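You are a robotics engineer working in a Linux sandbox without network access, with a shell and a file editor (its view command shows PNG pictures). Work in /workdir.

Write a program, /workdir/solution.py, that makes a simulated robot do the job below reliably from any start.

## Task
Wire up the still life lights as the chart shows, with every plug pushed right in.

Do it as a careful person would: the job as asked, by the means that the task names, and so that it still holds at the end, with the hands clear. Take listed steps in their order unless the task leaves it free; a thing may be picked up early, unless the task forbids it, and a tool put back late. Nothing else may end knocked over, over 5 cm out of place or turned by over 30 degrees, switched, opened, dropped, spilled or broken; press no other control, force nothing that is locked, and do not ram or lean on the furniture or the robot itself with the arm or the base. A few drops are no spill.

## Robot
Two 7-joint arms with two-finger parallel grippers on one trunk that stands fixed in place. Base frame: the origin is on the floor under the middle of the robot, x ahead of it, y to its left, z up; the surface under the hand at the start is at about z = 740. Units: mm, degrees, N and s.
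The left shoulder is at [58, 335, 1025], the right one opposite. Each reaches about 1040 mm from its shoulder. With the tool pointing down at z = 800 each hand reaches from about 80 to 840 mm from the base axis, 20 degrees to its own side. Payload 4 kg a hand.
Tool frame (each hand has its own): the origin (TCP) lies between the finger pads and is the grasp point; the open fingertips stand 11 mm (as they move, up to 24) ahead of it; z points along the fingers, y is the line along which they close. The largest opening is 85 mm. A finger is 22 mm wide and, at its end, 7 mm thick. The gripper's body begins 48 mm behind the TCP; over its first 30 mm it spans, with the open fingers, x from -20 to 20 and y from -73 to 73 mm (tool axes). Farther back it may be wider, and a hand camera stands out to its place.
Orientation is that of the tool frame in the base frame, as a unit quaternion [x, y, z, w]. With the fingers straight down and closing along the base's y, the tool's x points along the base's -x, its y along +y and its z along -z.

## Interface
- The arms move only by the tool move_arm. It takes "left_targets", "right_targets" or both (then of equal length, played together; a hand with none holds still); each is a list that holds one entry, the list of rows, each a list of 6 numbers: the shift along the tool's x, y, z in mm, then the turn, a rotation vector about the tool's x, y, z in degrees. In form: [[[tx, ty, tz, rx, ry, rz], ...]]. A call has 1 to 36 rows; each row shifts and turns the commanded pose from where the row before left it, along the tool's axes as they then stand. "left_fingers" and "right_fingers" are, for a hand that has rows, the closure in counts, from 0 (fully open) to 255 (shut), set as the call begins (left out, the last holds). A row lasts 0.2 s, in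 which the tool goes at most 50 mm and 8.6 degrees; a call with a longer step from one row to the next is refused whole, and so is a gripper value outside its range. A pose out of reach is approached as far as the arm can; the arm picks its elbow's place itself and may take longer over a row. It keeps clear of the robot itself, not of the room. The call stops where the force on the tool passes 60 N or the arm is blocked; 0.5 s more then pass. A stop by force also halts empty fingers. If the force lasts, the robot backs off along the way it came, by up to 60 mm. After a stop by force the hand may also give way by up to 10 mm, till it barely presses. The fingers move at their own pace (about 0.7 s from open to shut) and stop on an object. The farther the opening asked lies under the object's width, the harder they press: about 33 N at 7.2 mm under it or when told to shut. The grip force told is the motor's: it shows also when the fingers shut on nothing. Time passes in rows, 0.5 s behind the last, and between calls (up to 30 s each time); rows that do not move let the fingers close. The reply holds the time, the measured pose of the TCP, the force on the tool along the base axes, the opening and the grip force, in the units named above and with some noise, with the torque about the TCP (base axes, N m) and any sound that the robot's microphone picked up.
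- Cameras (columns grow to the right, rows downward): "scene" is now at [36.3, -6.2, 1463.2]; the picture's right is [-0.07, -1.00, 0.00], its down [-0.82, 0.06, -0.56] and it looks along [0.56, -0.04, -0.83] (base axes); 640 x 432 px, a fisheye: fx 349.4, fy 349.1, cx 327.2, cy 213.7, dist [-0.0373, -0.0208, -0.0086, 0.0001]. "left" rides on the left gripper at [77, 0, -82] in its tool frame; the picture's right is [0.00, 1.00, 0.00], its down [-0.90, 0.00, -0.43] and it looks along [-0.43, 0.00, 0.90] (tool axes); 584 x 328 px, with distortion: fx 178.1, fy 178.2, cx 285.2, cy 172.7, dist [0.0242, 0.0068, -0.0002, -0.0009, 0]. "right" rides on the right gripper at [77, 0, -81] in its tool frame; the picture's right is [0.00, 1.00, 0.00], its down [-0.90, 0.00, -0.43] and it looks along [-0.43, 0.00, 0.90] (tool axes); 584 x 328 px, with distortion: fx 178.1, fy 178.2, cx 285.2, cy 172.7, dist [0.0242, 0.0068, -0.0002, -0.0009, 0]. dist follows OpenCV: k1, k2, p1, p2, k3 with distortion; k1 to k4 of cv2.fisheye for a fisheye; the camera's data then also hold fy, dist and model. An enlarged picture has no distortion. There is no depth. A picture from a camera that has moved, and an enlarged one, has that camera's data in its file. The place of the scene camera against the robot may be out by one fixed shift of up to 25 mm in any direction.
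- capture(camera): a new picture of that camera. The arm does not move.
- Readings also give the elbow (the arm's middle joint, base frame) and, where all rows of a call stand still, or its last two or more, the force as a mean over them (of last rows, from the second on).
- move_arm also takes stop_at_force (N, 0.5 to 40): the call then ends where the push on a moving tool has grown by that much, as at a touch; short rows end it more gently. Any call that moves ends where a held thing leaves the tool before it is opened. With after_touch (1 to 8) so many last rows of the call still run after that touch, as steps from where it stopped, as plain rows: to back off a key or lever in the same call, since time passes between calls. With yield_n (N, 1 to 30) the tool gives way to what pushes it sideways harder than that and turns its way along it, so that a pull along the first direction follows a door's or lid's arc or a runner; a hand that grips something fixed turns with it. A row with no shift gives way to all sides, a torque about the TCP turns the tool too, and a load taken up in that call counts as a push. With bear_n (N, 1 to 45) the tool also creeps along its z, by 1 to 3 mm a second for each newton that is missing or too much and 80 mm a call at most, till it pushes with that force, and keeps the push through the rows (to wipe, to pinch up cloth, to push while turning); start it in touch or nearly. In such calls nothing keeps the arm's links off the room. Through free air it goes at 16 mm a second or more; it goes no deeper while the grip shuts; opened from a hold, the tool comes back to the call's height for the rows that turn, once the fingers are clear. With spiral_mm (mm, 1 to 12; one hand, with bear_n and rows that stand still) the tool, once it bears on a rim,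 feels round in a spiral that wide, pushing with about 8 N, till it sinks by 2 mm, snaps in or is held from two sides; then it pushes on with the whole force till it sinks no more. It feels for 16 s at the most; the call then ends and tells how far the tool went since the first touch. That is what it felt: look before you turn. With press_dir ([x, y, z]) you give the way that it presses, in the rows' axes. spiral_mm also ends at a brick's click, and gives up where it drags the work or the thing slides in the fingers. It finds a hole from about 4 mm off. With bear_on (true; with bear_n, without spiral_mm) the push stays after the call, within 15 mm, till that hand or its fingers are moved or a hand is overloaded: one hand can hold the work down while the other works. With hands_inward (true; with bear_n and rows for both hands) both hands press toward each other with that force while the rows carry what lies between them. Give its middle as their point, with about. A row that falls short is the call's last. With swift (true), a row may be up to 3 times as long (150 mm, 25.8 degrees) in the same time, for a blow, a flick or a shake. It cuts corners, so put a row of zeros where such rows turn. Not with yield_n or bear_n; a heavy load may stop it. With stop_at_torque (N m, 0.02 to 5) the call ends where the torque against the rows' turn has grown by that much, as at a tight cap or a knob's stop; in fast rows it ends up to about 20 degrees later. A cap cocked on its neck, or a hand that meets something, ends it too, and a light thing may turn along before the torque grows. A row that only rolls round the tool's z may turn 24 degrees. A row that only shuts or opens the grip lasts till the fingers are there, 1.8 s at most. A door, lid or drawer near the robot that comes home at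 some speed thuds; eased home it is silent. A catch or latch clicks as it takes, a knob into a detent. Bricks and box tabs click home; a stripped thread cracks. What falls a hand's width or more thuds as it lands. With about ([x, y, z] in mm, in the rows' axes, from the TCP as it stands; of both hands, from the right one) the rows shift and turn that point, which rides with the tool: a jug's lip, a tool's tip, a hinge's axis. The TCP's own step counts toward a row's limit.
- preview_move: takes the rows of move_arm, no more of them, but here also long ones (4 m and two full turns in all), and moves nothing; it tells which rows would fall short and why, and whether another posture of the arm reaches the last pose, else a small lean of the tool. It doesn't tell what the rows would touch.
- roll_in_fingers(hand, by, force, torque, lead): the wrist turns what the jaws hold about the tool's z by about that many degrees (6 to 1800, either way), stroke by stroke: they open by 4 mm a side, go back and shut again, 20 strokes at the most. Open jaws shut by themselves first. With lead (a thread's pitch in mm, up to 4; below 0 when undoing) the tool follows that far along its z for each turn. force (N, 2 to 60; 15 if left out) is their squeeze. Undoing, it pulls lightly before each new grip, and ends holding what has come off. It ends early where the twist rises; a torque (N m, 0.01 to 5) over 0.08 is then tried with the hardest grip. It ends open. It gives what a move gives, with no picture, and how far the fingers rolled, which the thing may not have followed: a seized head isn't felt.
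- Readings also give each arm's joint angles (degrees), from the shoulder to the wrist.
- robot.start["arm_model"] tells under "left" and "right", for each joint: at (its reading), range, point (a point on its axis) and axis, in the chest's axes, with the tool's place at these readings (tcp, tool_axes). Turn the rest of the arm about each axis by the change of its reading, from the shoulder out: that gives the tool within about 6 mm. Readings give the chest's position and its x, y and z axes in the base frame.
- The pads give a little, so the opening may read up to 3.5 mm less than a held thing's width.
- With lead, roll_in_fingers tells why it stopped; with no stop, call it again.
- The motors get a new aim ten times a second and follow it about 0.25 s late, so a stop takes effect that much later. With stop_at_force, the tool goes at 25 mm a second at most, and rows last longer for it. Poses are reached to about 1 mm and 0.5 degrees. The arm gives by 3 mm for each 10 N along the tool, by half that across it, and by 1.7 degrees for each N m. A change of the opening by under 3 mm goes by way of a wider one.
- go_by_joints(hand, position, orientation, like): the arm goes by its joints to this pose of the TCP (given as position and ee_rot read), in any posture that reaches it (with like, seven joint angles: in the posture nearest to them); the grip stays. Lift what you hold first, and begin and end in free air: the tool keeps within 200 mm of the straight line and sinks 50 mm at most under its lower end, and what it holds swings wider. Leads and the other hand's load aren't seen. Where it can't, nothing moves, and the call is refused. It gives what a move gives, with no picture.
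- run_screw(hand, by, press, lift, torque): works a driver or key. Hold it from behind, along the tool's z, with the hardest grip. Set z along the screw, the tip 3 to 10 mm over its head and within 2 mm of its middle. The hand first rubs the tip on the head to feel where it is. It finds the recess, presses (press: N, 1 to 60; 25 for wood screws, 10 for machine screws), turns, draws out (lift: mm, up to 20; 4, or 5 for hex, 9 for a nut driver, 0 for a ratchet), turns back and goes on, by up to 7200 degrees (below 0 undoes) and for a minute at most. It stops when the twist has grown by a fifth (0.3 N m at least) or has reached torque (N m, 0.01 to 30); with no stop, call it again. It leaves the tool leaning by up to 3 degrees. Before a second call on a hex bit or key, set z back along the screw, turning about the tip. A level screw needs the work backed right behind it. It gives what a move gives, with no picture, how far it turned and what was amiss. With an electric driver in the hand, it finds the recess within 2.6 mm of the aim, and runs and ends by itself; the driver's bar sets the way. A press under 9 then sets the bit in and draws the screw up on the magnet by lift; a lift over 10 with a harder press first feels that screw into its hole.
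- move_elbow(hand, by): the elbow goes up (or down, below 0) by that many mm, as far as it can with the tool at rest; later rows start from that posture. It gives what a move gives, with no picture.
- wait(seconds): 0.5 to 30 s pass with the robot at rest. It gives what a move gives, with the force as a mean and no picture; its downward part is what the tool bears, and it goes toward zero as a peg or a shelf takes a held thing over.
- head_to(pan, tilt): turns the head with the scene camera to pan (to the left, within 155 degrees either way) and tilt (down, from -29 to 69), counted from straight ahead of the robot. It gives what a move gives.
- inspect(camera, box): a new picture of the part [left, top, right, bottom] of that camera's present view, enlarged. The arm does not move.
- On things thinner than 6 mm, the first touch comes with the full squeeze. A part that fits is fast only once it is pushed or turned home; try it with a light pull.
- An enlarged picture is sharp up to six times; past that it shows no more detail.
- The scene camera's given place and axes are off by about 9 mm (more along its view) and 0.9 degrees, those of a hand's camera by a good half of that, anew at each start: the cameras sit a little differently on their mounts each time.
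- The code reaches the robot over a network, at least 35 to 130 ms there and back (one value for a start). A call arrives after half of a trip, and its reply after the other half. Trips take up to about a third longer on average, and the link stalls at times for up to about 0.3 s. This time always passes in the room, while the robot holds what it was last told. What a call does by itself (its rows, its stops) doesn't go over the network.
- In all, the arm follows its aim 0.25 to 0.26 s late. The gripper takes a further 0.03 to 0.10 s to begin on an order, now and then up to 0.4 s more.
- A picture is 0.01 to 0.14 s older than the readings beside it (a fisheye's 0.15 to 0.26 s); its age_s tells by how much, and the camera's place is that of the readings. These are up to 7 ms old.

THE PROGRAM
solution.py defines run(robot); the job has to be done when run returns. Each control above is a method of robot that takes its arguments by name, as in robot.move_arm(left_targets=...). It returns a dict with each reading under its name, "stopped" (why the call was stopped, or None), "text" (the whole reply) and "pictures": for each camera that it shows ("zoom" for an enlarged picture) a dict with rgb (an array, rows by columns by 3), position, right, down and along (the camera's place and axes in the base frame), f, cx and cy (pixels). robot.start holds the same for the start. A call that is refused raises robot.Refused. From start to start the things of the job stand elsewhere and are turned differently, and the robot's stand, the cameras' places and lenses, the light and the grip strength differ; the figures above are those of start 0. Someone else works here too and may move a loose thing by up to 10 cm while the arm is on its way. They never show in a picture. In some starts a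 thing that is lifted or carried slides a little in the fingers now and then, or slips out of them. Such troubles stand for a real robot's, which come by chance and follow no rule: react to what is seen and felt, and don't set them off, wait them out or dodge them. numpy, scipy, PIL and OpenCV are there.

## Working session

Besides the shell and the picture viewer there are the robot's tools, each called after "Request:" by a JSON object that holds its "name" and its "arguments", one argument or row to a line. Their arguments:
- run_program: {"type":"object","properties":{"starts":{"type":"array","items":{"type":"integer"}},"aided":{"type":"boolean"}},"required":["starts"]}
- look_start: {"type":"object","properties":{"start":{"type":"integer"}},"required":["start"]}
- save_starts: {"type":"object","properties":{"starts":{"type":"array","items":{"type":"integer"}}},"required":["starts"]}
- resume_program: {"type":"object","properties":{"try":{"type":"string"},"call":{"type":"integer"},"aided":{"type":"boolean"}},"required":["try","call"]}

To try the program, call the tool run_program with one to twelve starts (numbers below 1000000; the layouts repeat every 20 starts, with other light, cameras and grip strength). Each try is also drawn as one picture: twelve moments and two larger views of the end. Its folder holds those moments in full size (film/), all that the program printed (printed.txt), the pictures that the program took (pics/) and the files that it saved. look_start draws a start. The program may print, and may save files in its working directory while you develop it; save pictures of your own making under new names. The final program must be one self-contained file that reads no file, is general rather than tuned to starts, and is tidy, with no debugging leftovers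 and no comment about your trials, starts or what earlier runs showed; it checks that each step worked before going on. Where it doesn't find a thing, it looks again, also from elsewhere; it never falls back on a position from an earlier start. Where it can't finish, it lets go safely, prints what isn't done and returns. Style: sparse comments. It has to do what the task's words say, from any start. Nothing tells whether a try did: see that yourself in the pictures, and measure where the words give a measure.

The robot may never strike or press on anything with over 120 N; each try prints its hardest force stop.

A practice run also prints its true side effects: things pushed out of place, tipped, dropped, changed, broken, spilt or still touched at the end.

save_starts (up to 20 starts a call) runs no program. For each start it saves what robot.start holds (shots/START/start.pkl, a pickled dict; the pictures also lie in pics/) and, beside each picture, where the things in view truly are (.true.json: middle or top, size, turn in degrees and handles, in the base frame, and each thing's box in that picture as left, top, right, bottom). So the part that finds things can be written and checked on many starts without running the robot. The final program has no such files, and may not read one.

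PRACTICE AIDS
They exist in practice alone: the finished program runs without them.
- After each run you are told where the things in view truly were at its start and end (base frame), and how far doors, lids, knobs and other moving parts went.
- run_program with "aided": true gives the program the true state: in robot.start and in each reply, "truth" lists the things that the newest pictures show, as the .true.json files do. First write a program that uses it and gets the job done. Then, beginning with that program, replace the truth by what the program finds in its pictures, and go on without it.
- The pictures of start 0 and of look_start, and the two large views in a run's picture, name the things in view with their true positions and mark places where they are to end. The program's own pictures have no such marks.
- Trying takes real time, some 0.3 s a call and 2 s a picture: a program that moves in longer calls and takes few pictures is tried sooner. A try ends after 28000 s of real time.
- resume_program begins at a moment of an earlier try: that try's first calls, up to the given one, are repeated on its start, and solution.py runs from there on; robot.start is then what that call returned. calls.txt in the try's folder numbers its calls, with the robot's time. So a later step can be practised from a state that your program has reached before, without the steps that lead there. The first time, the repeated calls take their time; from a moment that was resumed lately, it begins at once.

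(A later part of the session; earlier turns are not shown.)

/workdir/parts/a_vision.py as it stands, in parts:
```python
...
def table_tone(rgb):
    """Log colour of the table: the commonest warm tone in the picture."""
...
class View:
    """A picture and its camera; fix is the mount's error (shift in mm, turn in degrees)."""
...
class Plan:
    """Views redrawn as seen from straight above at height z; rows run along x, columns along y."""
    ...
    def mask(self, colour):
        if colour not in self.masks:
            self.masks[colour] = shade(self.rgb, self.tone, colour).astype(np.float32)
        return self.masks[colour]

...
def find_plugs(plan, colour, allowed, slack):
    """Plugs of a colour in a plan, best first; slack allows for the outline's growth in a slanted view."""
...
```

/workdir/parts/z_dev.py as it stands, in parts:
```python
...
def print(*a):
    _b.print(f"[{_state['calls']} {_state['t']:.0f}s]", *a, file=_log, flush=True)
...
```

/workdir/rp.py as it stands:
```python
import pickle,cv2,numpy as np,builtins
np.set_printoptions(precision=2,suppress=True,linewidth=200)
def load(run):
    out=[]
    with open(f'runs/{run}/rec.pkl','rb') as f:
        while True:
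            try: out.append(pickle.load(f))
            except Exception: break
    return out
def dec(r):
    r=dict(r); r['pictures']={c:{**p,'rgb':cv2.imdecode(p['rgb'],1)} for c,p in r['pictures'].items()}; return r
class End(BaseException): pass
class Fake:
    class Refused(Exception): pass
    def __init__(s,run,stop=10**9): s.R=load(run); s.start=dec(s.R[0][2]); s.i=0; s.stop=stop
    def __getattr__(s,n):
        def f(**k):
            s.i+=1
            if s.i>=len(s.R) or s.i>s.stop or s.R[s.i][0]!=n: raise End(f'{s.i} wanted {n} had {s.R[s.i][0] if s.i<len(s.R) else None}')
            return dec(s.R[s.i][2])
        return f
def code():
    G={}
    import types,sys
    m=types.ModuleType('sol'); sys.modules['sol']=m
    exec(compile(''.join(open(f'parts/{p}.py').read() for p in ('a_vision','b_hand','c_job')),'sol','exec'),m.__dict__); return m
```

View /workdir/runs/011_start31/film.png

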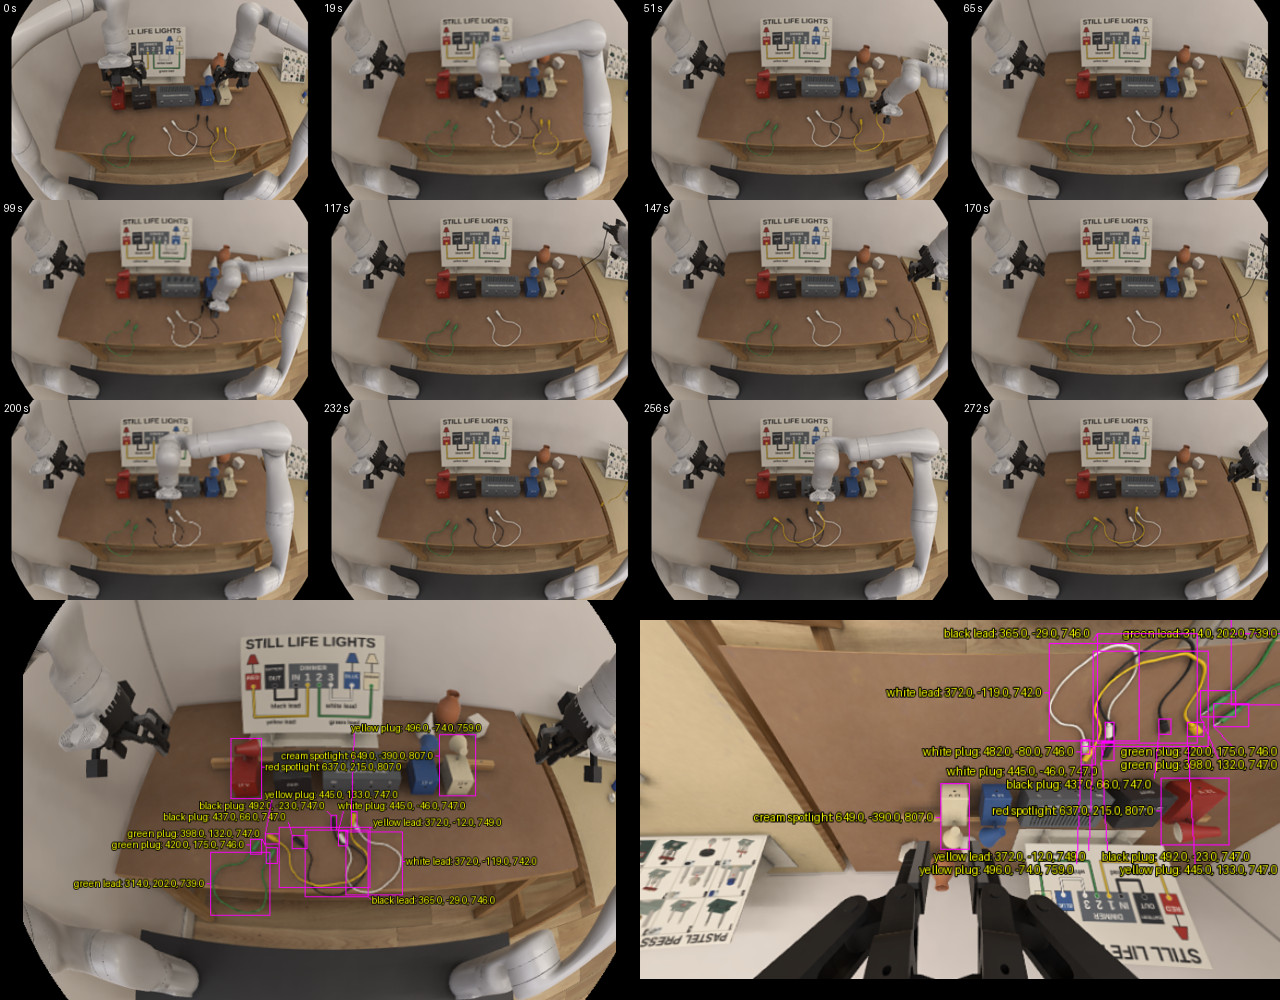

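```bash
cd /workdir && python - <<'EOF'
from rp import *
s=pickle.load(open('shots/0/start.pkl','rb'))
for h in ('left','right'):
    print(h,s['arm_model'][h])
print([k for k in s])
for i in range(20):
    s=pickle.load(open(f'shots/{i}/start.pkl','rb')); print(i,s['chest position'],s['left_joint angles'],s['right_joint angles'])
R=load('011_start0')
print(R[144][2]['text'][:900]); print(R[145][2]['text'][:400])
R=load('011_start31')
print(R[43][2]['text'][:1200])
EOF
```

```text
left {'at': [-18.16, 26.25, -48.67, 82.67, 19.73, 79.88, 148.99], 'range': [[-175.0, 175.0], [-126.0, 126.0], [-175.0, 175.0], [2.0, 145.0], [-175.0, 175.0], [-117.0, 117.0], [-175.0, 175.0]], 'point': [[60.0, 330.0, -128.4], [58.3, 335.1, 0.0], [144.8, 370.2, 188.7], [230.4, 393.8, 379.5], [403.5, 282.8, 345.1], [492.9, 228.9, 326.5], [492.9, 228.8, 159.1]], 'axis': [[0.0, 0.0, -1.0], [-0.3116, 0.9502, 0.0], [0.4203, 0.1378, 0.8969], [0.4341, 0.8374, -0.3321], [0.8439, -0.507, -0.1752], [0.515, 0.8572, 0.0003], [0.0005, 0.0001, -1.0]], 'slides': [False, False, False, False, False, False, False], 'tcp': [492.9, 228.8, 17.0], 'tool_axes': [[-1.0, -0.0003, -0.0005], [-0.0003, 1.0, 0.0001], [0.0005, 0.0001, -1.0]]}
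right {'at': [-22.69, 27.42, -53.74, 85.71, 22.3, 78.14, 147.44], 'range': [[-175.0, 175.0], [-126.0, 126.0], [-175.0, 175.0], [2.0, 145.0], [-175.0, 175.0], [-117.0, 117.0], [-175.0, 175.0]], 'point': [[60.0, -330.0, -128.4], [57.9, -335.0, 0.0], [144.8, -378.2, 186.8], [231.5, -410.4, 375.9], [400.7, -295.4, 335.5], [487.9, -239.4, 313.8], [487.9, -239.2, 146.3]], 'axis': [[0.0, 0.0, 1.0], [0.3858, 0.9226, 0.0], [-0.4248, 0.1777, -0.8877], [-0.4322, 0.8218, 0.3713], [-0.825, -0.5266, 0.2051], [-0.538, 0.8429, 0.0], [-0.0004, -0.0002, 1.0]], 'slides': [False, False, False, False, False, False, False], 'tcp': [488.0, -239.2, 4.3], 'tool_axes': [[-1.0, 0.0002, -0.0004], [0.0002, 1.0, 0.0002], [0.0004, 0.0002, -1.0]]}
['stopped', 'text', 'time', 'left_position', 'left_ee_rot', 'left_ft_force', 'left_wrist_torque', 'left_gripper_width', 'left_finger_force', 'left_joint angles', 'left_elbow', 'right_position', 'right_ee_rot', 'right_ft_force', 'right_wrist_torque', 'right_gripper_width', 'right_finger_force', 'right_joint angles', 'right_elbow', 'chest position', 'chest axes', 'head pan, tilt', 'pictures', 'arm_model']
0 [0.0, -0.1, 1024.8] [-18.2, 26.3, -48.7, 82.7, 19.7, 79.9, 149.0] [-22.7, 27.4, -53.7, 85.7, 22.3, 78.1, 147.4]
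1 [0.0, -0.0, 1024.9] [-39.2, 26.1, -68.6, 87.1, 24.3, 83.4, 149.9] [-3.4, 19.0, -41.1, 83.3, 12.5, 82.3, 142.3]
2 [-0.1, -0.0, 1024.6] [9.1, 20.1, -28.6, 80.2, 9.6, 82.1, 142.5] [-43.7, 17.2, -77.9, 88.6, 16.8, 87.7, 145.6]
3 [0.1, -0.1, 1024.9] [-14.7, 19.6, -33.1, 88.3, 10.8, 75.3, 160.3] [-0.9, 20.7, -39.7, 85.1, 13.3, 78.9, 140.4]
4 [0.1, 0.1, 1025.0] [-7.5, 21.7, -28.2, 86.7, 10.5, 74.1, 158.0] [-33.7, 34.3, -77.9, 81.1, 33.5, 90.6, 138.7]
5 [-0.1, -0.1, 1024.8] [-10.9, 6.9, -30.7, 89.9, 3.5, 84.2, 160.0] [11.4, 20.1, -26.5, 77.1, 8.8, 84.8, 142.8]
6 [-0.0, -0.0, 1024.7] [-14.2, 23.3, -40.8, 80.7, 15.1, 81.6, 153.5] [-3.4, 19.0, -41.0, 83.1, 12.4, 82.5, 142.3]
7 [-0.1, 0.1, 1024.9] [-29.7, 42.5, -72.7, 80.2, 40.3, 85.8, 139.0] [-17.9, 30.4, -54.8, 80.9, 24.7, 81.3, 143.2]
8 [-0.0, 0.2, 1024.9] [-3.6, 25.4, -31.6, 79.0, 13.3, 79.2, 152.0] [-45.4, 29.3, -81.1, 83.1, 29.0, 91.7, 146.5]
9 [-0.1, -0.0, 1024.6] [-4.6, 15.9, -37.0, 87.3, 9.6, 80.0, 146.9] [-45.3, 37.0, -86.7, 90.7, 37.0, 87.4, 137.5]
10 [0.0, 0.1, 1024.8] [6.8, 17.9, -29.3, 75.0, 8.6, 89.3, 144.9] [-42.6, 33.5, -82.5, 86.4, 33.2, 88.9, 140.9]
11 [-0.1, 0.2, 1024.7] [10.4, 34.9, -30.5, 67.0, 17.1, 82.3, 141.4] [35.8, 28.2, 68.9, 86.7, -26.4, 83.0, -146.0]
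12 [-0.0, 0.1, 1024.7] [-15.0, 17.3, -30.5, 87.8, 8.9, 77.3, 163.6] [-10.3, 17.8, -45.8, 87.1, 12.8, 80.5, 143.7]
13 [-0.1, -0.0, 1024.7] [1.5, 7.3, -18.4, 89.0, 2.3, 84.0, 160.0] [-3.7, 31.9, -41.1, 77.6, 20.7, 77.9, 142.9]
14 [-0.1, -0.0, 1024.6] [-1.6, 32.9, -41.9, 73.1, 21.5, 81.8, 141.3] [-42.7, 27.3, -77.0, 80.5, 26.6, 92.5, 148.6]
15 [-0.1, 0.2, 1024.7] [-1.5, 14.0, -30.6, 89.2, 7.2, 78.8, 150.3] [-18.7, 31.0, -55.2, 83.3, 25.5, 78.9, 142.5]
16 [0.1, 0.1, 1024.7] [-9.8, 7.5, -30.7, 88.5, 3.9, 85.0, 159.0] [4.8, 19.1, -32.5, 79.9, 10.2, 83.9, 143.1]
17 [-0.0, 0.0, 1024.7] [0.6, 12.8, -28.1, 81.7, 6.0, 87.1, 151.6] [1.2, 33.4, -38.2, 74.3, 20.3, 79.0, 141.5]
18 [-0.0, -0.0, 1024.8] [15.9, 21.5, -22.6, 76.4, 8.1, 83.7, 142.0] [-31.1, 27.4, -65.7, 80.2, 24.8, 87.9, 147.1]
19 [-0.1, -0.1, 1024.9] [40.7, 18.0, -3.2, 88.0, 1.0, 74.0, 136.0] [-49.4, 28.3, -97.7, 89.8, 28.1, 93.8, 132.8]
time: 258.0
left_position: [363.4, 306.1, 1125.8]
left_ee_rot: [0.007, 0.994, 0.0, 0.111]
left_ft_force: [-26.5, 18.8, -15.9]
left_mean force: [-26.24, 19.38, -16.09]
left_wrist_torque: [-0.02, -1.36, -1.94]
left_gripper_width: 82.4
left_finger_force: 0.1
left_joint angles: [-4.8, -10.6, -7.8, 102.3, -0.9, 75.5, 177.9]
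left_elbow: [-19.5, 328.3, 1436.8]
right_position: [454.3, 278.6, 1097.6]
right_ee_rot: [-0.305, 0.877, 0.166, 0.332]
right_ft_force: [27.3, -19.3, 15.8]
right_mean force: [26.63, -18.95, 15.76]
right_wrist_torque: [1.01, 3.57, 2.95]
right_gripper_width: 12.7
right_finger_force: 32.4
right_joint angles: [29.8, 47.0, -71.3, 70.7, 78.7, 62.4, 116.4]
right_elbow: [328.9, -186.7, 1316.1]
right joints allow a turn about the tool's z of: [290.0, -60.0]
chest position: [0.0, -0.1, 1024.8]
chest axes: [[1.0, 0.0, 0.0], [0.0, 1.0, 0.0], [0.0, 0.0, 1.0]]
head pan, tilt: [0.0, 54.9]
time: 259.3
left_position: [362.7, 305.7, 1132.5]
left_ee_rot: [0.019, 0.996, 0.012, 0.086]
left_ft_force: [0.4, 0.8, -1.0]
left_mean force: [-27.87, 20.73, -19.27]
left_wrist_torque: [0.0, -0.04, -0.01]
left_gripper_width: 85.0
left_finger_force: 0.1
left_joint angles: [-2.2, -8.4, -7.2, 99.0, 1.0, 79.7, 177.0]
left_elbow: [-3.4, 328.9, 1442.6]
right_position: [454.6, 278.1, 1101.2]
right_ee_rot:
time: 72.8
left_position: [389.7, 300.0, 1139.2]
left_ee_rot: [0.0, 0.992, -0.001, 0.13]
left_ft_force: [0.1, -0.5, 0.0]
left_wrist_torque: [0.0, -0.02, 0.03]
left_gripper_width: 84.9
left_finger_force: 0.0
left_joint angles: [-3.7, -8.4, -8.1, 98.8, -0.2, 74.7, 175.5]
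left_elbow: [-2.7, 334.0, 1440.9]
right_position: [471.8, -725.7, 882.7]
right_ee_rot: [0.011, 0.995, 0.0, 0.097]
right_ft_force: [0.7, 0.1, -1.0]
right_wrist_torque: [0.0, 0.04, -0.02]
right_gripper_width: 12.9
right_finger_force: 20.7
right_joint angles: [-78.3, 87.7, -115.0, 82.0, 92.1, 104.0, 175.1]
right_elbow: [128.1, -745.4, 1048.0]
right hand out of reach, approached as far as the arm can: row 18 (row 18: joint 7 at its end (1 is at the shoulder); short by 10.0 mm and 2.0 degrees)
right joints allow a turn about the tool's z of: [350.0, 0.0]
chest position: [-0.1, -0.1, 1024.8]
chest axes: [[1.0, 0.0, 0.0], [0.0, 1.0, 0.0], [0.0, 0.0, 1.0]]
head pan, tilt: [0.1, 55.0]
```

```bash
cd /workdir && cat > t6.py <<'EOF'
from rp import *
import sys
m=code()
out=[]
for run in sys.argv[1:]:
    R=load(run)
    idx=[i for i,(n,k,r) in enumerate(R) if n=='inspect' and k['camera']=='scene']
    cap=[i for i,(n,k,r) in enumerate(R) if n=='capture'][0]
    ov=m.View(dec(R[cap][2])['pictures']['scene']); tone=m.table_tone(m.Plan([ov],(400,-450),(850,450),740,4).rgb)
    vs=[m.View(dec(R[i][2])['pictures']['zoom'],tone=tone) for i in idx[:2]]
    print(run,np.exp(tone),[v.rgb.shape for v in vs],[v.f for v in vs],[R[i][1] for i in idx[:2]])
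    x={'35':470,'0':680,'31':584,'27':579}[run.split('start')[1]]
    p=m.Plan(vs,(x-300,-420),(x+20,400),746.5,1)
    a=np.clip(p.rgb*1.3,0,255).astype(np.uint8)[::-1,::-1,::-1]
    b=(np.stack([p.mask('black'),p.mask('green'),p.mask('yellow')],-1)+p.mask('white')[...,None]).clip(0,1)[::-1,::-1]*255
    out.append(np.hstack([a,b.astype(np.uint8)]))
    print([(q.centre[:2],round(q.score,2)) for q in m.find_plugs(p,'black',p.points[...,0]<x-10,2)])
cv2.imwrite('tmp/a.png',np.vstack(out))
EOF
python t6.py 011_start35 011_start0 011_start31 011_start27
```

```text
011_start35 [109.78  85.25  65.11] [(640, 640, 3), (640, 640, 3)] [746.1, 519.6] [{'camera': 'scene', 'box': [116, 215, 342, 385]}, {'camera': 'scene', 'box': [313, 214, 591, 385]}]
[(array([457., 145.]), 0.82), (array([451., 227.]), 0.74)]
011_start0 [108.19  83.55  64.52] [(640, 640, 3), (640, 640, 3)] [927.8, 670.7] [{'camera': 'scene', 'box': [132, 152, 341, 286]}, {'camera': 'scene', 'box': [314, 152, 575, 286]}]
[(array([573., -69.]), 1.16), (array([ 596., -112.]), 1.16)]
011_start31 [99.75 76.42 58.54] [(640, 640, 3), (640, 640, 3)] [837.7, 573.0] [{'camera': 'scene', 'box': [153, 184, 386, 337]}, {'camera': 'scene', 'box': [351, 184, 604, 338]}]
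[(array([ 483., -210.]), 1.01), (array([ 472., -258.]), 0.99)]
011_start27 [113.35  88.95  70.84] [(640, 640, 3), (640, 640, 3)] [851.7, 615.9] [{'camera': 'scene', 'box': [120, 174, 336, 324]}, {'camera': 'scene', 'box': [308, 174, 580, 324]}]
[(array([469., -77.]), 1.11), (array([472., -27.]), 1.11)]
```

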